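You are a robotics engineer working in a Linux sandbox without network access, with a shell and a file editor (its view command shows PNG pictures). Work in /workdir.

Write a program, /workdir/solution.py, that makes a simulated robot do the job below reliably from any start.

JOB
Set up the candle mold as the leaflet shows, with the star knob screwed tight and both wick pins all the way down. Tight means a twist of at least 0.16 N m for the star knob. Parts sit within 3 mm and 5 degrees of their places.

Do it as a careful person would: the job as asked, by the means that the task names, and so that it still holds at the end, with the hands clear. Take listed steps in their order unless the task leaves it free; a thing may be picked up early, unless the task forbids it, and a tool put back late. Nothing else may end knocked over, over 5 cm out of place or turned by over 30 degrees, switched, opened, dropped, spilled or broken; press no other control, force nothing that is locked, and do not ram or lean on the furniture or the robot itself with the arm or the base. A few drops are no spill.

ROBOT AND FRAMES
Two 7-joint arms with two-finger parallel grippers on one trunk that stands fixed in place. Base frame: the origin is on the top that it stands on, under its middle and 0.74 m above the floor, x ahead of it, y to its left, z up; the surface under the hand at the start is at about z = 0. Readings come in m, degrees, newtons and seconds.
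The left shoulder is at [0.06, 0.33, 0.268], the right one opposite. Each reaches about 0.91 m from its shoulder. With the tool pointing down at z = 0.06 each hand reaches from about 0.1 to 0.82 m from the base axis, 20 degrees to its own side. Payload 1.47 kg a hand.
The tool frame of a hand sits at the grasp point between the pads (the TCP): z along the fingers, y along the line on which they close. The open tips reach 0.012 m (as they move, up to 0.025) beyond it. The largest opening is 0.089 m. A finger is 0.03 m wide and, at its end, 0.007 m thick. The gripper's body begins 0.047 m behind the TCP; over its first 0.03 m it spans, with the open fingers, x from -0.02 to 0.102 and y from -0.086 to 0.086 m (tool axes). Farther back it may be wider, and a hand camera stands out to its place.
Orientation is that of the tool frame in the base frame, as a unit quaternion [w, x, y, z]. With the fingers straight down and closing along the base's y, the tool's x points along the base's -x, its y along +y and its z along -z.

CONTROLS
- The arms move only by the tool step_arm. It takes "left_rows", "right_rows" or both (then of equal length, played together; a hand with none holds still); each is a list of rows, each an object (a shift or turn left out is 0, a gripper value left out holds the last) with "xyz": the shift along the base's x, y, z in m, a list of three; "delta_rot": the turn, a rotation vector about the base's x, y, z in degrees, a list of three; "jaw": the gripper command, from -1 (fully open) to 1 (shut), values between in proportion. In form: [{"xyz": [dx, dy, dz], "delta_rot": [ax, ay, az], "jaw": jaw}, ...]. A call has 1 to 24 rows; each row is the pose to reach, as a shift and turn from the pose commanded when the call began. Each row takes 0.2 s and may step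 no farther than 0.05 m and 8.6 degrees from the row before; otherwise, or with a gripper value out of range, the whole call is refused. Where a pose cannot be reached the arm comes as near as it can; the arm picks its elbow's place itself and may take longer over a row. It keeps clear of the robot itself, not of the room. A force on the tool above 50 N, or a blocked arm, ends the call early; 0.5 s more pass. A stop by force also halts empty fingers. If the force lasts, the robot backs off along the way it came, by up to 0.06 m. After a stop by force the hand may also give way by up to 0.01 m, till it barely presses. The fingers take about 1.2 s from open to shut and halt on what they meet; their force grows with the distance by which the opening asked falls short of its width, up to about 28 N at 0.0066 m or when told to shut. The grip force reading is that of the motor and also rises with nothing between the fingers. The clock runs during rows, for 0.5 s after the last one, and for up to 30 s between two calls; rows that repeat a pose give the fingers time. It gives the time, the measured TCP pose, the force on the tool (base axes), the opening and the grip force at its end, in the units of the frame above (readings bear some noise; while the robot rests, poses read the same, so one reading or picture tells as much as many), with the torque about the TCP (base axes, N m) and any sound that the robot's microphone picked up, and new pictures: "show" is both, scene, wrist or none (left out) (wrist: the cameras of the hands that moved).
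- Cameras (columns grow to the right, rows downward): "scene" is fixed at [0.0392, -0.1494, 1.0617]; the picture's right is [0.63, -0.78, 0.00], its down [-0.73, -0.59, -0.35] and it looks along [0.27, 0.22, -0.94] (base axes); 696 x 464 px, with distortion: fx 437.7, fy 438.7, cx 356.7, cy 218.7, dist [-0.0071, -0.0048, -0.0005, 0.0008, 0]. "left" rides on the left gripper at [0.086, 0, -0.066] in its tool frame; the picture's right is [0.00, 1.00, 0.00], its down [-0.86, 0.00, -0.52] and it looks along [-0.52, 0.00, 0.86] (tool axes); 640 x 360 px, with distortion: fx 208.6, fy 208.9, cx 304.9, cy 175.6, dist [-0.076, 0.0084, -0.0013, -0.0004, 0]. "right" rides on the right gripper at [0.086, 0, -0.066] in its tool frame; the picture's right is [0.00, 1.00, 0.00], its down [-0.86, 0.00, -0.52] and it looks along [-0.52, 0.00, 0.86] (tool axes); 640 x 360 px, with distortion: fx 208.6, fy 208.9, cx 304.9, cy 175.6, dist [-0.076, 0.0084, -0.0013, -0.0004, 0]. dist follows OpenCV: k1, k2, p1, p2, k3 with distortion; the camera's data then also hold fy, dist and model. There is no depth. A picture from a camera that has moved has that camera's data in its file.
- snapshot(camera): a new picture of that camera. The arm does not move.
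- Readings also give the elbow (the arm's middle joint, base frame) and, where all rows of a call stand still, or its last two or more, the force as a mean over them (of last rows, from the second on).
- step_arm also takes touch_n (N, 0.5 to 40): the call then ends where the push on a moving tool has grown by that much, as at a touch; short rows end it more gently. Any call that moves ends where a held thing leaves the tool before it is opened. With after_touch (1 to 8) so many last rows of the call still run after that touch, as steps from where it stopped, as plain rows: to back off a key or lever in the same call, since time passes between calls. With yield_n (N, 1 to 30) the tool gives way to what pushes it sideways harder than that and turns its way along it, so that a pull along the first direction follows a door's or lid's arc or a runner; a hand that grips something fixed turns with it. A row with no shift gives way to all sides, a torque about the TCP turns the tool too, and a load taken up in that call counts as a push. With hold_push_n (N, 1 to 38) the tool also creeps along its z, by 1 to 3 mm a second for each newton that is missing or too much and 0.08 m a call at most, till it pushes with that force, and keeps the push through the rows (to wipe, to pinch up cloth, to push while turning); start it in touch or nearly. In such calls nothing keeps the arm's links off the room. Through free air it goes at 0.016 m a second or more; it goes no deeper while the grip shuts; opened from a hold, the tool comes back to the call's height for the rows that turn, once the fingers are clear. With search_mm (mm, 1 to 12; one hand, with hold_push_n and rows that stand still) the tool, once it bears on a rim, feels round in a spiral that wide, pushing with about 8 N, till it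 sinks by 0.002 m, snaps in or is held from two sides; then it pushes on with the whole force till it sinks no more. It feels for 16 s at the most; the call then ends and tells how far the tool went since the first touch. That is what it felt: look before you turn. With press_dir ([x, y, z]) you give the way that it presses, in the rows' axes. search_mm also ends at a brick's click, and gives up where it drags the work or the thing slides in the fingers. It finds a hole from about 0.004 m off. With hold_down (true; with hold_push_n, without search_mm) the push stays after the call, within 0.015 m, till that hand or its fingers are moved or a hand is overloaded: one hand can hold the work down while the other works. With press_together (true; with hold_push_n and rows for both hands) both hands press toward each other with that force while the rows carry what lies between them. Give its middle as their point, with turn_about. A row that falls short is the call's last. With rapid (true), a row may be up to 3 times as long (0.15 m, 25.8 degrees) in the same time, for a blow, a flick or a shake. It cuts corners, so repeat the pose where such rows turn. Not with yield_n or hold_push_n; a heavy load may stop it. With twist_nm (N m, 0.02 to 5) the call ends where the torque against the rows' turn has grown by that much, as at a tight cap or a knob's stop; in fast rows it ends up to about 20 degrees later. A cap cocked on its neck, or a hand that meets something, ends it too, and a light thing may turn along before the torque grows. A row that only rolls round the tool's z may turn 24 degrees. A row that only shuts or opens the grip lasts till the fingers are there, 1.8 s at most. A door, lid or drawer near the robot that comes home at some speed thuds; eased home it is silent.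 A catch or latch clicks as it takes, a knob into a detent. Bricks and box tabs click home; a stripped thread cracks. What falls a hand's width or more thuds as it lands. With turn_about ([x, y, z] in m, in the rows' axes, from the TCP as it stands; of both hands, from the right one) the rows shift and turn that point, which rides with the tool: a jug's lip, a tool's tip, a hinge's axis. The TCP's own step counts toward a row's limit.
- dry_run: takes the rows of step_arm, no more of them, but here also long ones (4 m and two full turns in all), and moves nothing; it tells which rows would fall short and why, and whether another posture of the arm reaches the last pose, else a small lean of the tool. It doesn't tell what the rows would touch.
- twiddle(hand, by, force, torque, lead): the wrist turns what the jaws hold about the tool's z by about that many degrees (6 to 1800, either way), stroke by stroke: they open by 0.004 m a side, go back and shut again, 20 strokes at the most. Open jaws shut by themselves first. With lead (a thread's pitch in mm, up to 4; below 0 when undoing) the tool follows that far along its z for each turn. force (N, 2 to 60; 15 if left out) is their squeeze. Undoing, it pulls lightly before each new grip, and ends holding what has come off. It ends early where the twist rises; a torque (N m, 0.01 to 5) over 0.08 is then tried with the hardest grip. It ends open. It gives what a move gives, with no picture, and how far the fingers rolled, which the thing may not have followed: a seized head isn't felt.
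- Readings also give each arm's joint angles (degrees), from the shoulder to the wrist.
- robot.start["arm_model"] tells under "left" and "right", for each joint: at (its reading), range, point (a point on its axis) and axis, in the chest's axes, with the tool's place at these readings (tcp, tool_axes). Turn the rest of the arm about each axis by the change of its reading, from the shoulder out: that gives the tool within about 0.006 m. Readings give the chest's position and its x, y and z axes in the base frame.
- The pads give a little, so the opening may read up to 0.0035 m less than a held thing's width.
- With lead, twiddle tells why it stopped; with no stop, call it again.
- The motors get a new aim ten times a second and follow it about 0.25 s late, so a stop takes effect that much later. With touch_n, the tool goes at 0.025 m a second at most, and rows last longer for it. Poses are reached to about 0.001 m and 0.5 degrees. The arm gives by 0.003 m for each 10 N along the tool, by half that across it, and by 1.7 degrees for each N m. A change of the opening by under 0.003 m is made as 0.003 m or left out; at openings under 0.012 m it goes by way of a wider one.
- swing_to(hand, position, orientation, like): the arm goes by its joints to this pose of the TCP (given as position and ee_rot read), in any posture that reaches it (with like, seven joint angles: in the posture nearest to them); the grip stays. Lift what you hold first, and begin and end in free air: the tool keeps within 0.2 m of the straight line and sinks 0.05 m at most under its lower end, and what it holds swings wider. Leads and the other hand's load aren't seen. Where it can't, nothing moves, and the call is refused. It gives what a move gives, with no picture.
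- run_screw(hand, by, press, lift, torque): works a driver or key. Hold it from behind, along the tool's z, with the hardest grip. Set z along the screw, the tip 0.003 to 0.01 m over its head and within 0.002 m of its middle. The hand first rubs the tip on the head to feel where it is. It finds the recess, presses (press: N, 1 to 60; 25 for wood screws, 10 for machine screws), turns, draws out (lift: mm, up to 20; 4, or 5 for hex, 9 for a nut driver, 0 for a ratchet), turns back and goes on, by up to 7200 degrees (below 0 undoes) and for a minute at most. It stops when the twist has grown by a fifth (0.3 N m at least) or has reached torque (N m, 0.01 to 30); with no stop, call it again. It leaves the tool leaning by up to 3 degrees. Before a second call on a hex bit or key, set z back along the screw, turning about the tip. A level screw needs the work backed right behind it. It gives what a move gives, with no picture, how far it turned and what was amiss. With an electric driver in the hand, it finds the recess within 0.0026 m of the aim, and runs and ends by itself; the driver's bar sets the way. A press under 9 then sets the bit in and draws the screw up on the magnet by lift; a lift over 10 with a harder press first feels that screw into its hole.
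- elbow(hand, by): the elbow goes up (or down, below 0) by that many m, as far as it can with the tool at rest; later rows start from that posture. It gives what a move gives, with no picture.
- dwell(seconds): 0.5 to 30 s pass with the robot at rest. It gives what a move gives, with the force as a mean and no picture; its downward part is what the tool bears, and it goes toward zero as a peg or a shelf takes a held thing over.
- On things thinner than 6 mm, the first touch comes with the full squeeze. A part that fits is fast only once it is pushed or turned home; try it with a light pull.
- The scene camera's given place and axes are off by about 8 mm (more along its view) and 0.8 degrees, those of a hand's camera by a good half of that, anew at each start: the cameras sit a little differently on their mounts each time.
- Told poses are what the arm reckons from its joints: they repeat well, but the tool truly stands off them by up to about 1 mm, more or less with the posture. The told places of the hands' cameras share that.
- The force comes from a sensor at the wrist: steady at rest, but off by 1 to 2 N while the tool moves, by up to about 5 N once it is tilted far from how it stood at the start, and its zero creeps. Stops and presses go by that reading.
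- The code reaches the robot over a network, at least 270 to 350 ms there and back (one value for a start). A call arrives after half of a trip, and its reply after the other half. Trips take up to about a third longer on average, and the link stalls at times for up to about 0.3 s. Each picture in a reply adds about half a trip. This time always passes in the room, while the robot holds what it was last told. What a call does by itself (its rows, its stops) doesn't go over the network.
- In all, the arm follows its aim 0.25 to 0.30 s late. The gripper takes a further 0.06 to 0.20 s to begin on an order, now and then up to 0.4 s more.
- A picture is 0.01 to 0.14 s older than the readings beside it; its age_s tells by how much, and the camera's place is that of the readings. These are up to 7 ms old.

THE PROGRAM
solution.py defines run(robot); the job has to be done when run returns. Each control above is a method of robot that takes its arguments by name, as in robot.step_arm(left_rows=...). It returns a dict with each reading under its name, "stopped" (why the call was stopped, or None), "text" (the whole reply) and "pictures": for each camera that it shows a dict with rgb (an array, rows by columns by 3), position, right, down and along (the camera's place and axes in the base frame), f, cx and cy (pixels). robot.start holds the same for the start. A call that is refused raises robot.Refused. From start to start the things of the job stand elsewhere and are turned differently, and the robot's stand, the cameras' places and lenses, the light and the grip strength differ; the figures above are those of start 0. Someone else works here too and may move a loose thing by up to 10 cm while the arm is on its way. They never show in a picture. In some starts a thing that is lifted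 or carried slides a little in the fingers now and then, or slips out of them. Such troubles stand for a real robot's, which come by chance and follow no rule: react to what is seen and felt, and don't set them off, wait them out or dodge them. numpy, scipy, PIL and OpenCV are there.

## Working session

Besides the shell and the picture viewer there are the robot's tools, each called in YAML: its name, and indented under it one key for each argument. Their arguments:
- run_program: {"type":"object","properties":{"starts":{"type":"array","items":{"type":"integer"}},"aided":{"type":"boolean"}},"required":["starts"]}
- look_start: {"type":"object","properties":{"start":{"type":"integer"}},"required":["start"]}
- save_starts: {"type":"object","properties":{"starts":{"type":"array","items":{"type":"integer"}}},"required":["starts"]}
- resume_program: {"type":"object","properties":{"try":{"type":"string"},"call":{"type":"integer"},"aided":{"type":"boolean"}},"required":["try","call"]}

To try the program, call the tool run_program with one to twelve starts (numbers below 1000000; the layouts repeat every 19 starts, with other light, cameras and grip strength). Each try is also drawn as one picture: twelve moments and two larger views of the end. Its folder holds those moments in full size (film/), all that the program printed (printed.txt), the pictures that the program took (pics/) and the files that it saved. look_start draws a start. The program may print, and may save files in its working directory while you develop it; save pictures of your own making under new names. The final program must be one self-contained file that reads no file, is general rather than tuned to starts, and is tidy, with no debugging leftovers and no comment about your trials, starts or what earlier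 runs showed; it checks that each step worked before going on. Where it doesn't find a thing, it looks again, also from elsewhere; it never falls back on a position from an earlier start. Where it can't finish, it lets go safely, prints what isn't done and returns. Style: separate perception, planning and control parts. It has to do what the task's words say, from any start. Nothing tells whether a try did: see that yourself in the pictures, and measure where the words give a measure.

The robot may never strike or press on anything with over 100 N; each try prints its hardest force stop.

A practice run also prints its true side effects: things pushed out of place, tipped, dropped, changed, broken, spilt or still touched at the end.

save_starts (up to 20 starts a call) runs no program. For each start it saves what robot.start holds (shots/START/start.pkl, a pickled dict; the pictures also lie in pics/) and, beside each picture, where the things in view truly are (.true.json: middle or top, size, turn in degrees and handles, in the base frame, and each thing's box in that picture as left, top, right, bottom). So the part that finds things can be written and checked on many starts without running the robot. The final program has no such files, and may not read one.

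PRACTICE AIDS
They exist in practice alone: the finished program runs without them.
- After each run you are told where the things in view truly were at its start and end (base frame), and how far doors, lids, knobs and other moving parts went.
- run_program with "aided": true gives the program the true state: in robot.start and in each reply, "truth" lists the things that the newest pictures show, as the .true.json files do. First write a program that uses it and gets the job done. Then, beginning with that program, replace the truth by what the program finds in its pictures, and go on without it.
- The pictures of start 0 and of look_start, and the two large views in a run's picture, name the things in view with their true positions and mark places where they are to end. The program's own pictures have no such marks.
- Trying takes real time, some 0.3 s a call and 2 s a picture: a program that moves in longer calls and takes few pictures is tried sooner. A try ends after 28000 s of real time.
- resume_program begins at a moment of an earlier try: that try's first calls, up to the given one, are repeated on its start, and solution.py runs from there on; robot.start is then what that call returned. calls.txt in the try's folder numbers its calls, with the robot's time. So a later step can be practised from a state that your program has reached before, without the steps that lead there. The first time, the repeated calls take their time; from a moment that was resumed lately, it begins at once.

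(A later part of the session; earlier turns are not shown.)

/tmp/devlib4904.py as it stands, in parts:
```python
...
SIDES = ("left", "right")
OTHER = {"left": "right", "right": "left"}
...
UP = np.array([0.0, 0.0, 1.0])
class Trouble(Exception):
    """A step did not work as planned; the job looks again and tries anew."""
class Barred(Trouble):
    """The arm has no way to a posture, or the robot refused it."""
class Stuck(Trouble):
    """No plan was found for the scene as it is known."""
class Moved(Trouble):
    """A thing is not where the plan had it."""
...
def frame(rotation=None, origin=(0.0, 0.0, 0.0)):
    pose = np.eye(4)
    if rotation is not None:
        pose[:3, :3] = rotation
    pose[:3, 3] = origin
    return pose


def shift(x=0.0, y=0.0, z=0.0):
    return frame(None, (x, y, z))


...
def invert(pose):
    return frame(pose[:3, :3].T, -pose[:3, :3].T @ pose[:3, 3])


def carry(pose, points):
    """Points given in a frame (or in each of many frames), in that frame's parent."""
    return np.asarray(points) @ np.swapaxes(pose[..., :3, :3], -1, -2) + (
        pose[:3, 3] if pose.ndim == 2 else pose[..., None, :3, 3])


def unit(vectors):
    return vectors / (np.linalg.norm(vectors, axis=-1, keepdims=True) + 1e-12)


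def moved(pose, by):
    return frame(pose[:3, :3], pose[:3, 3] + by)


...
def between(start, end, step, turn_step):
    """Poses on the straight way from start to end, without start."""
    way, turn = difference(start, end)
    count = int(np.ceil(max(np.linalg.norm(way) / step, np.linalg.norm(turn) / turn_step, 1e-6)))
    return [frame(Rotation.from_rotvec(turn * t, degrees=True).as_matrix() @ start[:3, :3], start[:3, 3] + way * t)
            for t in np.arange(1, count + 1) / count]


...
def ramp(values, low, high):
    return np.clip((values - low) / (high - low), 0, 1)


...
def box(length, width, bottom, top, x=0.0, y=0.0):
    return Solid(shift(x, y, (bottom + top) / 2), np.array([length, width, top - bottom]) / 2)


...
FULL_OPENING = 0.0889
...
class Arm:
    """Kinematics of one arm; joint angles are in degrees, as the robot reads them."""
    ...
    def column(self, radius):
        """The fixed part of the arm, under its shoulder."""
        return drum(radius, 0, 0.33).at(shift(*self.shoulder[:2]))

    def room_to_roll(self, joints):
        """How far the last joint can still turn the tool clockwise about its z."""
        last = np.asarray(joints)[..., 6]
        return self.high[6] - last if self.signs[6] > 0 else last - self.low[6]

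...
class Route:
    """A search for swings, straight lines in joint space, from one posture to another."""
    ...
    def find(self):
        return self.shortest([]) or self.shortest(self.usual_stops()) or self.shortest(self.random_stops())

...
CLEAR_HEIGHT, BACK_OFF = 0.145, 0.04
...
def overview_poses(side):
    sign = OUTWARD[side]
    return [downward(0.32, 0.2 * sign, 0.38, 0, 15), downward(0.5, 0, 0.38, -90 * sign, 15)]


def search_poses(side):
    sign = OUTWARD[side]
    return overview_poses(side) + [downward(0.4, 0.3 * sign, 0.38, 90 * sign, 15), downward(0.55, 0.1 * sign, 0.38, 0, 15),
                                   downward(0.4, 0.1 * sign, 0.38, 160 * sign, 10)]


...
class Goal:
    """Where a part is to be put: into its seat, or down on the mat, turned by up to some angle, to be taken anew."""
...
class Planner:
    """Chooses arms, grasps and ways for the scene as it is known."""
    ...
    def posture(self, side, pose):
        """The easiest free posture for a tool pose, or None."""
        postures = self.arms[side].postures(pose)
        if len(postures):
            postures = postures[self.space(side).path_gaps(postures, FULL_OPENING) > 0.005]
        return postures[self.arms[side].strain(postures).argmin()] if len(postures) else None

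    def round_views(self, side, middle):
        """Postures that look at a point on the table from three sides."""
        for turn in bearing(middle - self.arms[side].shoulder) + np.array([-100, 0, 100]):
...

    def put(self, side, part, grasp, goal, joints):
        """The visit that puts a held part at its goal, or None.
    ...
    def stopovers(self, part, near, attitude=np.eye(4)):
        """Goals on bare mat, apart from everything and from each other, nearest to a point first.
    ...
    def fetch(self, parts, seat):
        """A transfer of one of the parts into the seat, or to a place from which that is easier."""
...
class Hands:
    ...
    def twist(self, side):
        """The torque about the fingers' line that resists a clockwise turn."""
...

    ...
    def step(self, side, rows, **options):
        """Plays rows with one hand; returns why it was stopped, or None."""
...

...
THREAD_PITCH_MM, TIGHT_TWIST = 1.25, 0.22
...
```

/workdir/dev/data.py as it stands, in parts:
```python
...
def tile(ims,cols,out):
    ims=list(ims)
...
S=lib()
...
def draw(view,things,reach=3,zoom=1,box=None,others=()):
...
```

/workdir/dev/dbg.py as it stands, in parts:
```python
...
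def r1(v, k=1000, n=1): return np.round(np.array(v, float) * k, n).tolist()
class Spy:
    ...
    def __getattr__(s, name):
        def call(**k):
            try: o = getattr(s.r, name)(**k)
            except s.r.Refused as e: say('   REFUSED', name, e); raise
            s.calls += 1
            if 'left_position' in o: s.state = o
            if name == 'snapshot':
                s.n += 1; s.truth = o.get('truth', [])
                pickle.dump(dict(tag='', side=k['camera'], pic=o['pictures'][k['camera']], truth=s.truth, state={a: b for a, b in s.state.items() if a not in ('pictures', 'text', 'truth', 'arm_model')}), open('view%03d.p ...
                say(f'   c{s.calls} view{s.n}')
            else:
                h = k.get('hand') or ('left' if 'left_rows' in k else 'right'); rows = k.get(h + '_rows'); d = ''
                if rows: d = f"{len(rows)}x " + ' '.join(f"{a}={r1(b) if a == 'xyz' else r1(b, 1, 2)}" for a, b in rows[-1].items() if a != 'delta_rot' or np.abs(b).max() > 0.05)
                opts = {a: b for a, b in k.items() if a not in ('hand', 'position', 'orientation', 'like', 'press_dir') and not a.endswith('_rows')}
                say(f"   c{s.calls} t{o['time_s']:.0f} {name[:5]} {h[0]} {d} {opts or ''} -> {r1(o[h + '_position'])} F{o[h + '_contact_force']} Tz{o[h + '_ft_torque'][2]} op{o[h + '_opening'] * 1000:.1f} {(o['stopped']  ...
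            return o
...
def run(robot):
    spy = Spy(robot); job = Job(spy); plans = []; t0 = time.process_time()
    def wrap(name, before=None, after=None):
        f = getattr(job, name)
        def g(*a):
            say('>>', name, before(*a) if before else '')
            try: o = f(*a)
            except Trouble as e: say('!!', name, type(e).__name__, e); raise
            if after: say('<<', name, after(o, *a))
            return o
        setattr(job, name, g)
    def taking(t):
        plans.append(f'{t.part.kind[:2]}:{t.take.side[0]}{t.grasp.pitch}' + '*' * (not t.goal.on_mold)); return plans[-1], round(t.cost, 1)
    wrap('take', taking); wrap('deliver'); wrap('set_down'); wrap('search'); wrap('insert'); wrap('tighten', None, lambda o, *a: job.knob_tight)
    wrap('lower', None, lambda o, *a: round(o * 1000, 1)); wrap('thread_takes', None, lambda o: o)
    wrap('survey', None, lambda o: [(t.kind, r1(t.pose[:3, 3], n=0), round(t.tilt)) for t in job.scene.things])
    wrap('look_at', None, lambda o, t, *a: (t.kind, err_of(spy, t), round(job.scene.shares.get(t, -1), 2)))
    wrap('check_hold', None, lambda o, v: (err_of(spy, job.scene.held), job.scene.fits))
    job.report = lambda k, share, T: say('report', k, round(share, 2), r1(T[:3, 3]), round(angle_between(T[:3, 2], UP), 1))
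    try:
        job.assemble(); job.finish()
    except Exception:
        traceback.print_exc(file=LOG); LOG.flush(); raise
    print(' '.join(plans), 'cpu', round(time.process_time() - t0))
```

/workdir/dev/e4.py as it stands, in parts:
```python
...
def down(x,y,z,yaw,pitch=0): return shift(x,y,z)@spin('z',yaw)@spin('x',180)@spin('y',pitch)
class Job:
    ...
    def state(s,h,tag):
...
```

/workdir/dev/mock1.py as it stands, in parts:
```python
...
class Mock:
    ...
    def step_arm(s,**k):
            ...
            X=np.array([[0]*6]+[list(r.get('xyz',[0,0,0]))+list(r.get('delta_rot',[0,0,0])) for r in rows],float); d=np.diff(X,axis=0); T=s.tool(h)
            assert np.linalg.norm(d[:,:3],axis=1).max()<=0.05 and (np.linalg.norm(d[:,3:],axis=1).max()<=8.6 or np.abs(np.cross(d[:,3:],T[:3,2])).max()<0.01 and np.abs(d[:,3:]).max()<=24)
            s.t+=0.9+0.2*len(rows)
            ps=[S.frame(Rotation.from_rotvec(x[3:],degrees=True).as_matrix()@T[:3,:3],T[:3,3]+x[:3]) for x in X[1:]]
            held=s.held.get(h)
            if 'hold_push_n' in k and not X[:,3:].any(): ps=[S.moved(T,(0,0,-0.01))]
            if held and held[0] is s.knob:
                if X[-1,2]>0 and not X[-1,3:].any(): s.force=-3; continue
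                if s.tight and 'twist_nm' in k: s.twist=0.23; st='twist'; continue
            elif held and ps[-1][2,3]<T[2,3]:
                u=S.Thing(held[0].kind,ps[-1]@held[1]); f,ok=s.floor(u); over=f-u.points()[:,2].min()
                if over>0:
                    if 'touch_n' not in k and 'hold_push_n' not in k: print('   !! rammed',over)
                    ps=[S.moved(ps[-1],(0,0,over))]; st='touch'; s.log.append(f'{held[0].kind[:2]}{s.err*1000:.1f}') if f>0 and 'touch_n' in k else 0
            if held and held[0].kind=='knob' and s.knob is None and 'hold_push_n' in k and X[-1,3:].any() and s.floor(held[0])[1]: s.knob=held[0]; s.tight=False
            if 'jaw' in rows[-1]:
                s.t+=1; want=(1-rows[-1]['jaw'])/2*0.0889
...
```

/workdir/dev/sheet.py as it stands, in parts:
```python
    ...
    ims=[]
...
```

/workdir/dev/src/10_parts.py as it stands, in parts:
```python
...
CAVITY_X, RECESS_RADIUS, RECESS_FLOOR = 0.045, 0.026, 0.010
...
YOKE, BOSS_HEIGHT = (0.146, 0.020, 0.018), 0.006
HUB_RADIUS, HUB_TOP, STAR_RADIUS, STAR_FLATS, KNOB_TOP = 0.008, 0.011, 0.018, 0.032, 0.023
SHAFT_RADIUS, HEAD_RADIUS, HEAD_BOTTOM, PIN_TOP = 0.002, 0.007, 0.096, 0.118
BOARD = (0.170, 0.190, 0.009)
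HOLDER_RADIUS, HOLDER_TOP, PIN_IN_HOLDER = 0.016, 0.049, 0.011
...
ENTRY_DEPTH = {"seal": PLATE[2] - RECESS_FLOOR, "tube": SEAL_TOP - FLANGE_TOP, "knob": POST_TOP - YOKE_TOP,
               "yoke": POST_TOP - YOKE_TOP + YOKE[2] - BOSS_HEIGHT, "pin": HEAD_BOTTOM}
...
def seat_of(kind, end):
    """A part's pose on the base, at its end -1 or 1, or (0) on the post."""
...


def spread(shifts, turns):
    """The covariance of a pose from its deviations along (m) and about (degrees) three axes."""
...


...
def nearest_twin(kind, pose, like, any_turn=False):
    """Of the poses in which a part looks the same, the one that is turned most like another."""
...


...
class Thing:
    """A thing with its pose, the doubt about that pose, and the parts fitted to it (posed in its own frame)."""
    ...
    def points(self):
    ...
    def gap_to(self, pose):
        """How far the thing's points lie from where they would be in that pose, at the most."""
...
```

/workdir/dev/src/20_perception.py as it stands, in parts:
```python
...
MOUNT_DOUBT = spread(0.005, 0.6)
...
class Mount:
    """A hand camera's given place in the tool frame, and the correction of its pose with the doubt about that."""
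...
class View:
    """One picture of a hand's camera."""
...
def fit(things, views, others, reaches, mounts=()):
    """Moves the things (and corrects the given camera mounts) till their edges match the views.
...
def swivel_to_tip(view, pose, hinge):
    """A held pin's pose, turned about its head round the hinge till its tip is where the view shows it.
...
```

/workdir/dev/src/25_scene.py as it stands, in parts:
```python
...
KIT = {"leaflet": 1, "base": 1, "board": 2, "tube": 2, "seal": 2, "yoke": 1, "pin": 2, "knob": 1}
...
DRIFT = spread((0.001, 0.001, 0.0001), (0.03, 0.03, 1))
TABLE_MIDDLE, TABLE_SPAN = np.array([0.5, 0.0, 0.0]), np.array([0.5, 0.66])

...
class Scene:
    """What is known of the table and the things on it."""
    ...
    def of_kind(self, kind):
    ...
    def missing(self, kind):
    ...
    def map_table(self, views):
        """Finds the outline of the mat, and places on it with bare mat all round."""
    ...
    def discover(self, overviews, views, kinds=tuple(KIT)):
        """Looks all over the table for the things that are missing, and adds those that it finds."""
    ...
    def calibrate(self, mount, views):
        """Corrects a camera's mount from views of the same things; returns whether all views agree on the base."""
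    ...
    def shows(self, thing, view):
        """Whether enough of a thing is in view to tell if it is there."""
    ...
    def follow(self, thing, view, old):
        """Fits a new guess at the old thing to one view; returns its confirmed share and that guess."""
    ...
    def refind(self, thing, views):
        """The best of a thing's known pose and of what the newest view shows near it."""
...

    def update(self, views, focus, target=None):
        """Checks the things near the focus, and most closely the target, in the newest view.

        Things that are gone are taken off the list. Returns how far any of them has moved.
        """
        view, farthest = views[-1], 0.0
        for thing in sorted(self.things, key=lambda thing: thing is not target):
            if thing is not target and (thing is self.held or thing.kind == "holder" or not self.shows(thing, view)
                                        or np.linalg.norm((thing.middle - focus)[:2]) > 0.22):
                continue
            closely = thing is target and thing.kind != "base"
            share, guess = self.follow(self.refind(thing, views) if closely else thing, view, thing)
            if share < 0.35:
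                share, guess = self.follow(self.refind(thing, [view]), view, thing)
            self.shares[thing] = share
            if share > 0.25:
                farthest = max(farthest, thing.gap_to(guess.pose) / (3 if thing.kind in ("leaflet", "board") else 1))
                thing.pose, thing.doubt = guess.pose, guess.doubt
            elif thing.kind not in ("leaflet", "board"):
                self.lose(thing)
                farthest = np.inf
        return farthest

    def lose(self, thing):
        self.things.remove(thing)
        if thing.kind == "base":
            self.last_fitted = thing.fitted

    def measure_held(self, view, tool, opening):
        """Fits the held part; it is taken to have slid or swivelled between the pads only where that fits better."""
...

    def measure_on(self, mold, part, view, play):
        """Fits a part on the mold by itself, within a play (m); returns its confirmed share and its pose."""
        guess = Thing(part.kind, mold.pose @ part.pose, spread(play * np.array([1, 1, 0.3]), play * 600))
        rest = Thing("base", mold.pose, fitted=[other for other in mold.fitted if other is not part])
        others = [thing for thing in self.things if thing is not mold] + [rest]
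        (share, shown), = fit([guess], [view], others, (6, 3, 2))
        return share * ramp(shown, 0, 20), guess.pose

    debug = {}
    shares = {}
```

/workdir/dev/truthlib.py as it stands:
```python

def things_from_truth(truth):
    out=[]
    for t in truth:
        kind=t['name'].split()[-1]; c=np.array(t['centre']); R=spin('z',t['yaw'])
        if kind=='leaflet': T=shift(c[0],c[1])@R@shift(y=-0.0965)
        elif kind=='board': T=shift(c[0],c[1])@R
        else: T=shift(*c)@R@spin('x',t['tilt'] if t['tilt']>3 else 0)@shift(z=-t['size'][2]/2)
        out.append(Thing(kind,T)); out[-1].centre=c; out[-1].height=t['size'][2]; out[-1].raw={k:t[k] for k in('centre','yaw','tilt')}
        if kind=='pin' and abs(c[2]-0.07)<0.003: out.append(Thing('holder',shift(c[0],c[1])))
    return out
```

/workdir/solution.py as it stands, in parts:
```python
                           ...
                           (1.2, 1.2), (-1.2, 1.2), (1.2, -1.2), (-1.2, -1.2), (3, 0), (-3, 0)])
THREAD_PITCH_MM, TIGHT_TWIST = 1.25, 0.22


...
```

```bash
cd /workdir/dev && export OMP_NUM_THREADS=1 && python3 - <<'EOF'
p='/workdir/dev/src/25_scene.py'; s=open(p).read()
a=s.index('    def update(self'); b=s.index('    def lose(self')
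s=s[:a]+'''    def update(self, views, focus, target=None):
        """Checks the things near the focus, and most closely the target, in the newest view.

        A target that is gone is taken off the list; a neighbour stays where it was unless it clearly shows
        elsewhere. Returns how far any of them has moved.
        """
        view, farthest = views[-1], 0.0
        for thing in sorted(self.things, key=lambda thing: thing is not target):
            if thing is not target and (thing is self.held or thing.kind == "holder" or not self.shows(thing, view)
                                        or np.linalg.norm((thing.middle - focus)[:2]) > 0.22):
                continue
            closely = thing is target and thing.kind != "base"
            share, guess = self.follow(self.refind(thing, views) if closely else thing, view, thing)
            if share < 0.35:
                anew = self.follow(self.refind(thing, [view]), view, thing)
                share, guess = anew if anew[0] > share + 0.1 else (share, guess)
            gap = thing.gap_to(guess.pose) / (3 if thing.kind in ("leaflet", "board") else 1)
            self.shares[thing] = share
            if share > (0.25 if thing is target or gap < 0.004 else 0.45):
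                farthest = max(farthest, gap)
                thing.pose, thing.doubt = guess.pose, guess.doubt
            elif thing is target:
                self.lose(thing)
                return np.inf
        return farthest

'''+s[b:]
a=s.index('    def measure_on(self'); b=s.index('    debug = {}')
s=s[:a]+'''    def measure_on(self, mold, part, view, doubt, heights=(0.0,)):
        """Fits a part on the mold by itself, starting at some heights over its seat; returns the best share and pose."""
        rest = Thing("base", mold.pose, fitted=[other for other in mold.fitted if other is not part])
        others, fits = [thing for thing in self.things if thing is not mold] + [rest], []
        for height in heights:
            guess = Thing(part.kind, moved(mold.pose @ part.pose, height * UP), doubt)
            (share, shown), = fit([guess], [view], others, (6, 3, 2))
            fits.append((share * ramp(shown, 0, 20), guess.pose))
        return max(fits, key=lambda entry: entry[0])

    def pin_seat(self, mold, end, view):
        """A pin's seat at one end of the mold, under the hole of the yoke as that really lies."""
        seat = mold.pose @ seat_of("pin", end)
        yoke = next(part for part in mold.fitted if part.kind == "yoke")
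        share, pose = self.measure_on(mold, yoke, view, spread((0.001, 0.001, 0.0003), 0.6))
        if share > 0.5:
            holes = carry(pose, [(-CAVITY_X, 0, YOKE[2]), (CAVITY_X, 0, YOKE[2])])
            seat[:2, 3] = holes[np.linalg.norm(holes - seat[:3, 3], axis=1).argmin(), :2]
        return seat

    def seat(self, part, end, view):
        """Counts a part as fitted if the view shows it in its seat; otherwise it is a loose part again."""
        mold = self.of_kind("base")[0]
        seat = nearest_twin(part.kind, seat_of(part.kind, end), invert(mold.pose) @ part.pose, part.kind == "knob")
        fitted = Thing(part.kind, seat)
        self.things.remove(part)
        mold.fitted.append(fitted)
        self.update([view], mold.middle, mold)
        if part.kind == "pin":
            share, pose = self.measure_on(mold, fitted, view, spread((0.0005, 0.0005, 0.003), 0.3), PIN_HEIGHTS)
        else:
            share, pose = self.measure_on(mold, fitted, view, spread((0.003, 0.003, 0.001), 1.8))
        self.report(part.kind, share, invert(mold.pose @ seat) @ pose)
        if part.kind == "knob" or share > 0.3 and fitted.gap_to(invert(mold.pose) @ pose) < SEAT_PLAY[part.kind]:
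            return True
        mold.fitted.remove(fitted)
        if share > 0.3:
            self.things.append(Thing(part.kind, pose, 9 * DRIFT))
        return False

    def report(self, *what):
        pass

'''+s[b:]
s=s.replace('''TABLE_MIDDLE, TABLE_SPAN =''','''SEAT_PLAY = {"seal": 0.005, "tube": 0.005, "yoke": 0.004, "pin": 0.0025}
PIN_HEIGHTS = (0.0, 0.005, 0.011, 0.018, 0.026)
TABLE_MIDDLE, TABLE_SPAN =''')
open(p,'w').write(s)
EOF
cat > src/40_control.py <<'EOF'


# ======================================================================================================
# Control
# ======================================================================================================

def jaw_for(opening):
    return float(np.clip(1 - 2 * opening / FULL_OPENING, -1, 1))


class Hands:
    """Moves the arms and keeps their newest readings."""

    def __init__(self, robot):
        self.robot = robot
        self.state = robot.start
        self.aims = {}

    def ask(self, control, **arguments):
        try:
            return getattr(self.robot, control)(**arguments)
        except self.robot.Refused as refusal:
            raise Barred(f"{control} was refused: {refusal}") from None

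    def act(self, control, **arguments):
        """Calls a control that moves; returns why it was stopped, or None."""
        self.state, self.aims = self.ask(control, **arguments), {}
        return self.state["stopped"]

    def picture(self, side):
        return self.ask("snapshot", camera=side)["pictures"][side]

    def pose(self, side):
        w, x, y, z = self.state[side + "_ee_rot"]
        return frame(Rotation.from_quat([x, y, z, w]).as_matrix(), self.state[side + "_position"])

    def is_at(self, side, pose, distance, angle):
        way, turn = difference(self.pose(side), pose)
        return np.linalg.norm(way) < distance and np.linalg.norm(turn) < angle

    def aim(self, side):
        """The pose from which rows count: the one last commanded or, where that is not known, the measured one."""
        known = side in self.aims and self.is_at(side, self.aims[side], 0.002, 1.5)
        return self.aims[side] if known else self.pose(side)

    def joints(self, side):
        return np.array(self.state[side + "_joint angles"], float)

    def opening(self, side):
        return self.state[side + "_opening"]

    def height(self, side):
        return self.state[side + "_position"][2]

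    def load(self, side):
        """The force that pulls the hand down."""
        return -self.state[side + "_contact_force"][2]

    def swing(self, arm, joints):
        pose = arm.tool(joints)
        x, y, z, w = Rotation.from_matrix(pose[:3, :3]).as_quat().tolist()
        if stopped := self.act("swing_to", hand=arm.side, position=pose[:3, 3].tolist(), orientation=[w, x, y, z],
                               like=joints.tolist()):
            raise Trouble(f"the {arm.side} arm was stopped on its way: {stopped}")
        self.aims[arm.side] = pose

    def play(self, side, poses, jaw=None, **options):
        """Plays one row for each pose; returns why it was stopped, or None."""
        start = self.aim(side)
        rows = [{"xyz": way.tolist(), "delta_rot": turn.tolist(), **({} if jaw is None else {"jaw": jaw})}
                for way, turn in (difference(start, pose) for pose in poses)]
        stopped = self.act("step_arm", **{side + "_rows": rows}, **options)
        if not stopped and "hold_push_n" not in options:
            self.aims[side] = poses[-1]
        return stopped

    def move(self, side, corners, step=0.04, **options):
        """Goes along straight lines through the corners."""
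        corners = [self.aim(side)] + corners
        for stretch in range(13):
            poses = [pose for a, b in zip(corners, corners[1:])
                     for pose in between(a, b, min(step * 1.3 ** stretch, 0.048), 8.0)]
            if len(poses) <= 24:
                break
        return self.play(side, poses, **options)

    def go(self, side, corners, **options):
        """The same through free air, where any stop or shortfall is trouble."""
        stopped = self.move(side, corners, **options)
        if stopped or not self.is_at(side, corners[-1], 0.006, 4):
            raise Trouble(f"the {side} hand did not arrive: {stopped or 'it fell short'}")

    def lift(self, side, by, **options):
        return self.move(side, [moved(self.aim(side), by * UP)], **options)

    def sink(self, side, depth, pace):
        """Goes straight down, at this pace (m a row), till the hand touches something."""
        return self.lift(side, -depth, step=pace, touch_n=3)

    def press(self, side, newtons):
        self.play(side, [self.aim(side)] * 3, hold_push_n=newtons, press_dir=[0, 0, -1])

    def roll(self, side, degrees, pace, **options):
        """Turns the hand about its fingers' line, clockwise as the hand sees it."""
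        turns = np.linspace(0, degrees, int(np.ceil(abs(degrees) / pace)) + 1)[1:]
        rows = [{"delta_rot": (turn * self.pose(side)[:3, 2]).tolist()} for turn in turns]
        return self.act("step_arm", **{side + "_rows": rows}, **options)

    def grip(self, side, opening):
        """Drives the fingers to an opening; returns the one that they reach."""
        if abs(self.opening(side) - opening) > 0.003:
            self.act("step_arm", **{side + "_rows": [{"jaw": jaw_for(opening)}]})
        return self.opening(side)

    def lower(self, side, height):
        """Feels its way down toward a height of the hand; returns by how much it stays above that."""
        for _ in range(4):
            start = self.height(side)
            long_way = [(start - 0.008, 0.001), (height + 0.008, 0.004)] if start - height > 0.03 else []
            for goal, pace in long_way + [(height - 0.002, 0.001)]:
                if self.height(side) > goal and self.sink(side, self.height(side) - goal, pace):
                    break
            touch = self.height(side)
            self.press(side, 5)
            if self.height(side) - height < 0.002 or touch - self.height(side) < 0.001:
                break
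        return self.height(side) - height

    def start_thread(self, arm):
        """Turns the held knob onto the post under a light push; returns whether it then stands a light pull."""
        side = arm.side
        turn = min(float(arm.room_to_roll(self.joints(side))), 200.0)
        self.roll(side, turn, 12, hold_push_n=4, twist_nm=0.12)
        height = self.height(side)
        for _ in range(8):
            self.lift(side, 0.0008)
            if self.load(side) > 2.0:
                return True
            if self.height(side) > height + 0.002:
                break
        self.lift(side, 0.005)
        self.roll(side, -turn, 20)
        return False

    def screw_down(self, arm, height):
        """Screws the knob down; it is tight if, with the hand at this height, it stops a turn at the full twist."""
        side = arm.side
        for _ in range(6):
            if self.act("twiddle", hand=side, by=1800, lead=THREAD_PITCH_MM, torque=TIGHT_TWIST):
                if arm.room_to_roll(self.joints(side)) < 30:
                    self.roll(side, -60, 20)
                gripped = abs(self.grip(side, 0) - STAR_FLATS) < 0.006
                stopped = self.roll(side, 24, 1, hold_push_n=8, twist_nm=TIGHT_TWIST)
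                if gripped and "torque" in (stopped or "") and self.height(side) - height < 0.004:
                    return True
        return False
EOF
cat > src/50_job.py <<'EOF'


# ======================================================================================================
# The job
# ======================================================================================================

STEPS = [("seal", -1), ("seal", 1), ("tube", -1), ("tube", 1), ("yoke", 0), ("knob", 0), ("pin", -1), ("pin", 1)]
TRIES_A_STEP = 12
PECKS = 0.0012 * np.array([(0, 0), (1, 0), (-1, 0), (0, 1), (0, -1), (2, 0), (-2, 0),
                           (1.2, 1.2), (-1.2, 1.2), (1.2, -1.2), (-1.2, -1.2)])
PIN_SLIDE = 0.025


@dataclass
class Hold:
    """A part in a hand: how it was taken, where it sits in the tool frame, and how often fitting it has failed."""
    side: str
    transfer: Transfer
    place: np.ndarray
    failures: int = 0


class Job:
    def __init__(self, robot):
        self.hands = Hands(robot)
        self.arms = {side: Arm(side, robot.start) for side in SIDES}
        self.scene = Scene([arm.column(0.065) for arm in self.arms.values()])
        self.planner = Planner(self.arms, self.scene, self.hands.joints)
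        self.mounts = {side: Mount(carry(invert(self.hands.pose(side)), robot.start["pictures"][side]["position"]))
                       for side in SIDES}
        self.side = SIDES[0]
        self.hold = None
        self.way_back = []
        self.trying = None
        self.knob_tight = False

    # ---- Getting about and looking

    @property
    def mold(self):
        if not self.scene.of_kind("base"):
            raise Moved("the base is not where it was")
        return self.scene.of_kind("base")[0]

    def swing_to(self, side, goal):
        hands, barred = self.hands, []
        load = Thing(self.scene.held.kind, self.hold.place) if self.hold and self.hold.side == side else None
        while np.abs(hands.joints(side) - goal).max() > 2:
            space = self.planner.space(side, other_joints=hands.joints(OTHER[side]))
            path = len(barred) < 5 and Route(space, hands.joints(side), goal, hands.opening(side), load, barred).find()
            if not path:
                raise Barred(f"no free way was found for the {side} arm")
            try:
                for joints in path:
                    leg = (hands.joints(side), joints)
                    hands.swing(self.arms[side], joints)
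                return
            except Barred:
                barred.append(leg)

    def park(self, side):
        if not self.hands.is_at(side, self.arms[side].tool(self.planner.rest[side]), 0.02, 20):
            self.swing_to(side, self.planner.rest[side])

    def travel(self, side, joints):
        self.park(OTHER[side])
        self.side = side
        self.swing_to(side, joints)

    def view(self, side):
        if self.hold:
            self.scene.held.pose = self.hands.pose(self.hold.side) @ self.hold.place
        return View(self.hands.picture(side), self.mounts[side], self.hands.pose(side), self.hands.opening(side))

    def views_from(self, side, postures):
        """Takes a picture from each posture that the arm can get to."""
        for joints in postures:
            if joints is not None:
                try:
                    self.travel(side, joints)
                except Trouble as trouble:
                    print(f"A view is left out: {trouble}.")
                else:
                    yield self.view(side)

    def survey(self):
        """Finds the things from above, and learns how each camera sits by looking at the base from three sides."""
        scene, planner = self.scene, self.planner
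        scene.things, scene.calibrated = [], False
        planner.unseen = [box(0.8, 1.4, 0, 0.28, x=0.65)]
        for side in SIDES:
            self.hands.lift(side, max(0.38 - self.hands.height(side), 0))
        overviews = [view for side in SIDES[::-1]
                     for view in self.views_from(side, [planner.posture(side, pose) for pose in overview_poses(side)])]
        scene.map_table(overviews)
        scene.discover(overviews, overviews, ("leaflet", "base", "board", "seal", "yoke"))
        if scene.missing("leaflet") or scene.missing("base"):
            raise Trouble("the leaflet or the base was not found")
        planner.unseen = [box(0.9, 1.4, 0, 0.135, x=0.6)]
        views = list(overviews)
        for side in SIDES:
            close = list(self.views_from(side, planner.round_views(side, self.mold.middle)))
            mount = self.mounts[side]
            mount.pose, mount.doubt = frame(), MOUNT_DOUBT
            if len(close) < 2 or not scene.calibrate(mount, [view for view in overviews if view.mount is mount] + close):
                raise Moved("the views of the base do not agree")
            views += close
        scene.things, scene.calibrated, planner.unseen = [], True, []
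        scene.discover(overviews, views)

    def search(self, needed):
        """Looks for whatever is missing, from one place after another, till the needed kinds are all found."""
        views = [self.view(self.side)]
        sides = (self.side, OTHER[self.side])
        more = (view for side in sides
                for view in self.views_from(side, [self.planner.posture(side, pose) for pose in search_poses(side)]))
        while views[-1] is not None:
            self.scene.discover(views[-2:], views, [kind for kind in KIT if self.scene.missing(kind)])
            if not any(self.scene.missing(kind) for kind in needed):
                return
            views.append(next(more, None))

    def look_at(self, target, earlier=()):
        """Measures the target, its neighbours and what the hand holds; ends the try if any has moved."""
        view = self.view(self.side)
        if self.hold:
            self.check_hold(view)
        if self.scene.update([*earlier, view], target.middle, target) > 0.007:
            raise Moved(f"things at the {target.kind} are not as they were")
        return view

    # ---- Taking and letting go

    def slipped(self):
        return self.hold is not None and self.hands.opening(self.hold.side) < 0.6 * self.hold.transfer.grasp.width

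    def check_hold(self, view):
        if self.slipped():
            raise Moved(f"the {self.scene.held.kind} slipped out")
        tool = self.hands.pose(self.hold.side)
        if not self.scene.measure_held(view, tool, self.hands.opening(self.hold.side)):
            print(f"The {self.scene.held.kind} does not show well in the hand.")
        self.hold.place = invert(tool) @ self.scene.held.pose

    def take(self, transfer):
        part, grasp, visit = transfer.part, transfer.grasp, transfer.take
        side, (above, near, at) = visit.side, visit.way_in
        planned = at @ invert(grasp.pose)
        self.hands.grip(side, grasp.wide)
        self.travel(side, visit.joints)
        first = self.look_at(part)
        self.way_back = [above]
        self.hands.go(side, [near])
        self.look_at(part, [first])
        change = nearest_twin(part.kind, part.pose, planned) @ invert(planned)
        self.way_back = [change @ near, above]
        self.hands.go(side, [change @ near, change @ at], step=0.008, touch_n=5)
        tool = self.hands.pose(side)
        if not 0.8 * grasp.width < self.hands.grip(side, 0) < grasp.width + 0.005:
            self.hands.grip(side, grasp.wide)
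            raise Trouble(f"the fingers did not close on the {part.kind} as planned")
        self.hold, self.scene.held = Hold(side, transfer, invert(tool) @ change @ planned), part
        self.way_back = [moved(corner, (change @ at - at)[:3, 3]) for corner in visit.way_out]
        self.back_away()
        self.check_hold(self.view(side))

    def back_away(self):
        """Draws the hand back into free air, also after a part has slipped out on that way."""
        corners, self.way_back = self.way_back, []
        if corners and self.hands.move(self.side, corners) and self.slipped():
            self.hands.move(self.side, corners[-1:])

    def let_go(self, visit):
        """Opens the fingers and draws them back; returns the part."""
        side, part = self.side, self.scene.held
        part.pose = self.hands.pose(side) @ self.hold.place
        self.hands.grip(side, self.hold.transfer.grasp.wide)
        self.hold = self.scene.held = None
        self.way_back = [visit.way_out[-1]]
        self.hands.move(side, [self.hands.aim(side) @ shift(z=-BACK_OFF)], step=0.02)
        return part

    def plan_put(self, goal):
        hold = self.hold
        grasp = replace(hold.transfer.grasp, pose=invert(hold.place))
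        return self.planner.put(hold.side, self.scene.held, grasp, goal, self.hands.joints(hold.side))

    def set_down(self):
        """Puts the held part on bare mat: where that was planned, or else nearby, upright or as it is held."""
        side, part, planned = self.hold.side, self.scene.held, self.hold.transfer.goal
        nearby = [itertools.islice(self.planner.stopovers(part, part.middle, attitude), 10)
                  for attitude in (frame(), part.pose)]
        visit = next(filter(None, map(self.plan_put, itertools.chain([planned] * (not planned.on_mold), *nearby))), None)
        if visit is None:
            raise Trouble(f"no place was found to set the {part.kind} down")
        pose = visit.way_in[-1] @ self.hold.place
        self.travel(side, visit.joints)
        view = self.view(side)
        self.check_hold(view)
        if self.scene.update([view], pose[:3, 3]) > 0.007:
            raise Moved("things near the bare mat are not as they were")
        self.way_back = [visit.way_in[0]]
        self.hands.go(side, [moved(pose, 0.005 * UP) @ invert(self.hold.place)])
        self.hands.sink(side, 0.006 if visit.gap else 0.012, 0.001)
        self.let_go(visit)
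        part.pose = moved(part.pose, -part.points()[:, 2].min() * UP)
        self.scene.update([self.view(side)], part.middle, part)
        self.back_away()

    # ---- Fitting

    def sight(self, step, like):
        """Measures the seat and the held part; returns the tool pose, turned like another, that seats the part."""
        (kind, end), view = step, self.look_at(self.mold)
        seat, tool = self.mold.pose @ seat_of(kind, end), self.hands.pose(self.side)
        if kind == "pin":
            seat = self.scene.pin_seat(self.mold, end, view)
            self.hold.place = invert(tool) @ swivel_to_tip(view, self.scene.held.pose, tool[:3, 1])
        return nearest_twin(kind, seat, like, any_turn=kind == "knob") @ invert(self.hold.place)

    def insert(self, step, visit):
        """Lowers the held part into its seat; where it lands on a rim, it tries again a little to the side.

        A pin that binds on the last stretch is left to slide the rest of the way.
        """
        side, kind, hands = self.side, step[0], self.hands
        entry, like = ENTRY_DEPTH[kind], visit.way_in[-1] @ self.hold.place
        hover, play = (entry + 0.025, PIN_SLIDE - visit.gap) if kind == "pin" else (entry + 0.01, 0.003)
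        tool = self.sight(step, like)
        for peck in PECKS:
            self.way_back = [moved(tool, hover * UP), visit.way_in[0]]
            hands.go(side, self.way_back[:1], step=0.015)
            tool = self.sight(step, like)
            ahead = unit(tool[:3, 0] * (1, 1, 0))
            tool = moved(tool, peck[0] * ahead + peck[1] * np.cross(UP, ahead))
            hands.go(side, [moved(tool, (entry + 0.003) * UP)], step=0.008)
            if kind == "knob":
                hands.lower(side, tool[2, 3] + entry)
                if hands.start_thread(self.arms[side]):
                    self.knob_tight = hands.screw_down(self.arms[side], tool[2, 3])
                    return
            elif hands.lower(side, tool[2, 3] + visit.gap) < play:
                return
        raise Trouble(f"the {kind} does not go in")

    def deliver(self, step):
        """Puts the held part into its seat and checks that it sits there; sets it down if it is held unsuitably."""
        kind, end = step
        suits = self.scene.held.kind == kind and self.hold.failures < (3 if kind == "pin" else 1)
        visit = suits and self.plan_put(Goal(self.mold.pose @ seat_of(kind, end), True))
        if not visit:
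            self.set_down()
            return
        self.travel(self.hold.side, visit.joints)
        self.insert(step, visit)
        part = self.let_go(visit)
        if not self.scene.seat(part, end, self.view(self.side)):
            raise Trouble(f"the {kind} does not sit in its place")
        self.back_away()

    # ---- The order of things

    def steps_left(self):
        fitted = [part for mold in self.scene.of_kind("base") for part in mold.fitted] or self.scene.last_fitted
        done = {(part.kind, round(part.pose[0, 3] / CAVITY_X)) for part in fitted}
        return [step for step in STEPS if step not in done]

    def work_on(self, step):
        if not self.scene.calibrated:
            self.survey()
        if any(self.scene.missing(kind) for kind in KIT):
            self.search(("base", step[0]))
        if not self.hold:
            parts = self.scene.of_kind(step[0])
            if not parts:
                raise Stuck(f"no {step[0]} was found")
            transfer = self.planner.fetch(parts, Goal(self.mold.pose @ seat_of(*step), True))
            self.trying = (step[0], transfer.take.side, transfer.grasp.pitch)
            self.take(transfer)
        self.deliver(step)

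    def recover(self, trouble, kind):
        """Backs away, and makes sure that the next try rests on a new look or takes another way."""
        self.back_away()
        if self.slipped():
            self.scene.lose(self.scene.held)
            self.hold = self.scene.held = None
        elif isinstance(trouble, Stuck):
            for part in self.scene.of_kind(kind):
                self.scene.lose(part)
        elif not isinstance(trouble, Moved):
            self.planner.setbacks[self.trying] += 3
            if self.hold:
                self.hold.failures += 1

    def assemble(self):
        tries = Counter()
        while self.steps_left() and tries[self.steps_left()[0]] < TRIES_A_STEP:
            step, self.trying = self.steps_left()[0], None
            tries[step] += 1
            try:
                self.work_on(step)
            except Trouble as trouble:
                print(f"At the {step[0]}: {trouble}.")
                tries[step] += 3 * isinstance(trouble, Stuck)
                self.recover(trouble, step[0])

    def finish(self):
        """Sets down what is still held, takes the hands away and tells how the job stands."""
        for _ in range(3):
            try:
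                if self.hold:
                    self.set_down()
                self.park(self.side)
                break
            except Trouble as trouble:
                print(f"While clearing away: {trouble}.")
                self.recover(trouble, None)
        left = [f"a {kind} is not fitted" for kind, _ in self.steps_left()]
        left += ["the knob is not tight"] * (not self.knob_tight)
        print("Not done: " + ", ".join(left) + "." if left else "The mold is set up.")


def run(robot):
    job = Job(robot)
    job.assemble()
    job.finish()
EOF
python3 - <<'EOF'
p='/workdir/dev/src/10_parts.py'; s=open(p).read()
s=s.replace('''BOARD = (0.170''','''THREAD_PITCH_MM, TIGHT_TWIST = 1.25, 0.22
BOARD = (0.170''')
open(p,'w').write(s)
p='/workdir/dev/src/40_control.py'; s=open(p).read()
s=s.replace('''    def play(self, side, poses, jaw=None, **options):''','''    def play(self, side, poses, **options):''').replace('''        rows = [{"xyz": way.tolist(), "delta_rot": turn.tolist(), **({} if jaw is None else {"jaw": jaw})}
''','''        rows = [{"xyz": way.tolist(), "delta_rot": turn.tolist()}
''')
s=s.replace('''        if abs(self.opening(side) - opening) > 0.003:
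            self.act("step_arm", **{side + "_rows": [{"jaw": jaw_for(opening)}]})
''','''        if abs(self.opening(side) - opening) > 0.003:
            aims = self.aims
            self.act("step_arm", **{side + "_rows": [{"jaw": jaw_for(opening)}]})
            self.aims = aims
''')
open(p,'w').write(s)
p='/workdir/dev/mock1.py'; s=open(p).read()
s=s.replace("s.twist=0.23; st='twist'","s.twist=0.23; st='the torque grew'")
open(p,'w').write(s)
p='/workdir/dev/dbg.py'; s=open(p).read()
s=s.replace("""(' SOUND ' + str(o.get('sound') or o.get('sounds')) if o.get('sound') or o.get('sounds') else '')""","""(' SOUND ' + str(o.get('heard')) if o.get('heard') else '')""")
s=s.replace("""    def wrap(name, before=None, after=None):
        f = getattr(job, name)""","""    def wrap(name, before=None, after=None):
        obj = job if hasattr(job, name) else job.hands if hasattr(job.hands, name) else job.planner
        f = getattr(obj, name)""").replace("setattr(job, name, g)","setattr(obj, name, g)")
s=s.replace("wrap('tighten', None, lambda o, *a: job.knob_tight)","wrap('screw_down', None, lambda o, *a: o); wrap('fetch', None, lambda o, *a: round(time.process_time() - t0))")
s=s.replace("wrap('thread_takes', None, lambda o: o)","wrap('start_thread', None, lambda o, a: o); wrap('sight', None, lambda o, *a: (r1(o[:3, 3]), r1(job.hold.place[:3, 3])))")
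s=s.replace("job.report =","job.scene.report =").replace("job.scene.fits))","[float(x) for x in job.scene.fits]))").replace("round(job.scene.shares.get(t, -1), 2)","round(float(job.scene.shares.get(t, -1)), 2)").replace("round(t.cost, 1)","round(float(t.cost), 1)")
open(p,'w').write(s)
EOF
(timeout 560 python3 mock1.py 7 2:tube.move 5:seal.drop180 > /tmp/o1 2>&1 & timeout 560 python3 mock1.py 3:knob.slide 14:base.move 1:pin.drop87 > /tmp/o2 2>&1; wait); cat /tmp/o1 /tmp/o2
```

```text
== 7
The mold is set up.
   se:l0(3) se:r-15(6) tu:l0(1) tu:l-10(2) yo:r0(3) kn:l0(1) pi:r0(1) pi:r0(1) | se0.4 se0.2 tu0.3 tu0.1 yo0.1 kn0.0 pi0.7 pi0.7 | seated 8 sim 478 pics 58 cpu 62
== 2:tube.move
The mold is set up.
   se:l0(2) se:l10(3) tu:l0(1) tu:r10(1) yo:r0(2) kn:l20(5)* kn:l0(1) pi:r0(1) pi:l0(1) | se0.4 se0.4 tu0.3 tu0.2 yo0.1 kn0.2 pi0.7 pi0.7 | seated 8 sim 497 pics 63 cpu 39
== 5:seal.drop180
   [dropped at [0.41 0.3  0.  ] ]
At the seal: the left arm was stopped on its way: the thing left the hand.
At the seal: things at the seal are not as they were.
At the seal: things at the seal are not as they were.
   [left tilted 92]
   !! rammed 0.002705830429560886
At the seal: the right hand did not arrive: touch.
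   [left tilted 175]
   [left tilted 88]
   [left tilted 88]
At the seal: the fingers did not close on the seal as planned.
   [left tilted 88]
At the tube: things at the tube are not as they were.
At the yoke: no way was found to take the yoke.
At the yoke: things at the yoke are not as they were.
At the yoke: things at the yoke are not as they were.
At the yoke: things at the yoke are not as they were.
At the yoke: no way was found to take the yoke.
At the yoke: things at the yoke are not as they were.
Not done: a yoke is not fitted, a knob is not fitted, a pin is not fitted, a pin is not fitted, the knob is not tight.
   se:l0(3) se:r150(9)* se:l10(2) se:r-120(8)* se:r-20(6) se:r150(8)* se:l60(6) se:l-30(7) se:r-120(8)* se:r-30(6) tu:l0(1) tu:l20(2) tu:l20(1) yo:r10(4) yo:r-180(10)* yo:r5(5) yo:r5(4) | se0.3 se0.1 tu0.2 tu0.2 | seated 4 sim 448 pics 77 cpu 292
== 3:knob.slide
   [slid]
The mold is set up.
   se:r0(2) se:l0(2) tu:l0(0) tu:r-45(6) yo:r0(2) kn:l0(1) pi:l0(1) pi:l0(1) | se0.5 se0.5 tu0.2 tu0.1 yo0.1 kn0.1 pi0.4 pi0.6 | seated 8 sim 457 pics 58 cpu 49
== 14:base.move
   [moved by 34 mm]
At the seal: things at the base are not as they were.
The mold is set up.
   se:l0(4) se:r-30(7) tu:l10(2) tu:r-30(5) yo:r0(3) kn:l0(1) pi:l0(1) pi:r0(1) | se0.2 se0.4 tu0.3 tu0.2 yo0.0 kn0.0 pi0.5 pi0.5 | seated 8 sim 491 pics 59 cpu 70
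== 1:pin.drop87
   [dropped at [0.5  0.16 0.  ] ]
At the pin: the left arm was stopped on its way: the thing left the hand.
The mold is set up.
   se:r0(2) se:l10(3) tu:l0(1) tu:l20(1) yo:r10(4) kn:l0(1) pi:l0(1) pi:l0(1) pi:l-30(8) | se0.3 se0.4 tu0.2 tu0.3 yo0.0 kn0.1 pi0.7 pi0.6 | seated 8 sim 478 pics 62 cpu 44
```

```bash
cd /workdir/dev && export OMP_NUM_THREADS=1 && cat > m2.py <<'EOF'
from mock1 import *
a=sys.argv[1]; st,_,tr=a.partition(':'); m=Mock(int(st),tr); J=S.Job(m); up=J.scene.update; ims=[]
def update(views,focus,target=None):
    old={t:t.pose for t in J.scene.things}; r=up(views,focus,target)
    if r>0.007:
        for t in old:
            if t not in J.scene.things: print('   lost',t.kind,J.scene.shares[t])
            elif t.gap_to(old[t])>0.005: print('   moved',t.kind,round(t.gap_to(old[t])*1000),'tilt',round(t.tilt),'share %.2f'%J.scene.shares[t],t is target)
        from data import draw,tile
        ims.append(draw(views[-1],[t for t in J.scene.things if t is not J.scene.held])); tile(ims[:6],2,'/tmp/a.png')
    return r
J.scene.update=update
S.STEPS[:]=S.STEPS[:int(sys.argv[2])]; S.TRIES_A_STEP=int(sys.argv[3]); J.assemble()
EOF
timeout 560 python3 m2.py 5 5 3
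```

```text
   moved seal 157 tilt 0 share 0.99 True
At the seal: things at the seal are not as they were.
At the seal: no way was found to take the seal.
```

```bash
cd /workdir/dev && export OMP_NUM_THREADS=1 && cat > m3.py <<'EOF'
from mock1 import *
from data import draw,tile
m=Mock(int(sys.argv[1])); J=S.Job(m); V=[]; view=J.view
def v(side): V.append(view(side)); return V[-1]
J.view=v; J.survey()
for name,T in (('true',m.things),('found',J.scene.things)):
    print(name,[(t.kind,(t.middle*1000).round().tolist(),round(t.tilt),getattr(t,'info','')) for t in sorted(T,key=lambda t:t.kind) if t.kind!='holder'])
tile([draw(x,J.scene.things) for x in V[:6]],2,'/tmp/a.png')
EOF
python3 m3.py 5 | sed 's/np.float64//g'
```

```text
true [('base', [520.0, 53.0, 68.0], 0, ''), ('board', [275.0, 40.0, 4.0], 0, ''), ('knob', [243.0, -39.0, 21.0], 0, ''), ('leaflet', [587.0, -192.0, 132.0], 0, ''), ('pin', [681.0, 27.0, 70.0], 0, ''), ('pin', [319.0, 27.0, 70.0], 0, ''), ('seal', [683.0, 95.0, 18.0], 0, ''), ('seal', [317.0, 95.0, 18.0], 0, ''), ('tube', [770.0, 35.0, 52.0], 0, ''), ('tube', [224.0, 114.0, 52.0], 0, ''), ('yoke', [725.0, -32.0, 18.0], 0, '')]
found [('base', [520.0, 53.0, 68.0], 0, ((0.92), 0.94)), ('board', [275.0, 40.0, 4.0], 0, ((0.81), 0.9)), ('board', [275.0, 0.0, 4.0], 0, ((0.42), 0.54)), ('knob', [243.0, -39.0, 20.0], 0, ((0.96), 0.96)), ('leaflet', [587.0, -192.0, 132.0], 0, ((0.98), 0.68)), ('pin', [320.0, 27.0, 70.0], 0, ((0.67), 0.98)), ('pin', [680.0, 27.0, 70.0], 0, ((0.4), 1.0)), ('seal', [318.0, 95.0, 19.0], 0, ((0.99), 0.94)), ('seal', [683.0, 95.0, 11.0], 177, ((0.77), 0.98)), ('tube', [224.0, 114.0, 51.0], 0, ((0.69), 0.97)), ('tube', [782.0, 36.0, 43.0], 0, ((0.34), 1.0)), ('yoke', [730.0, -34.0, 14.0], 118, ((0.56), 0.99))]
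```

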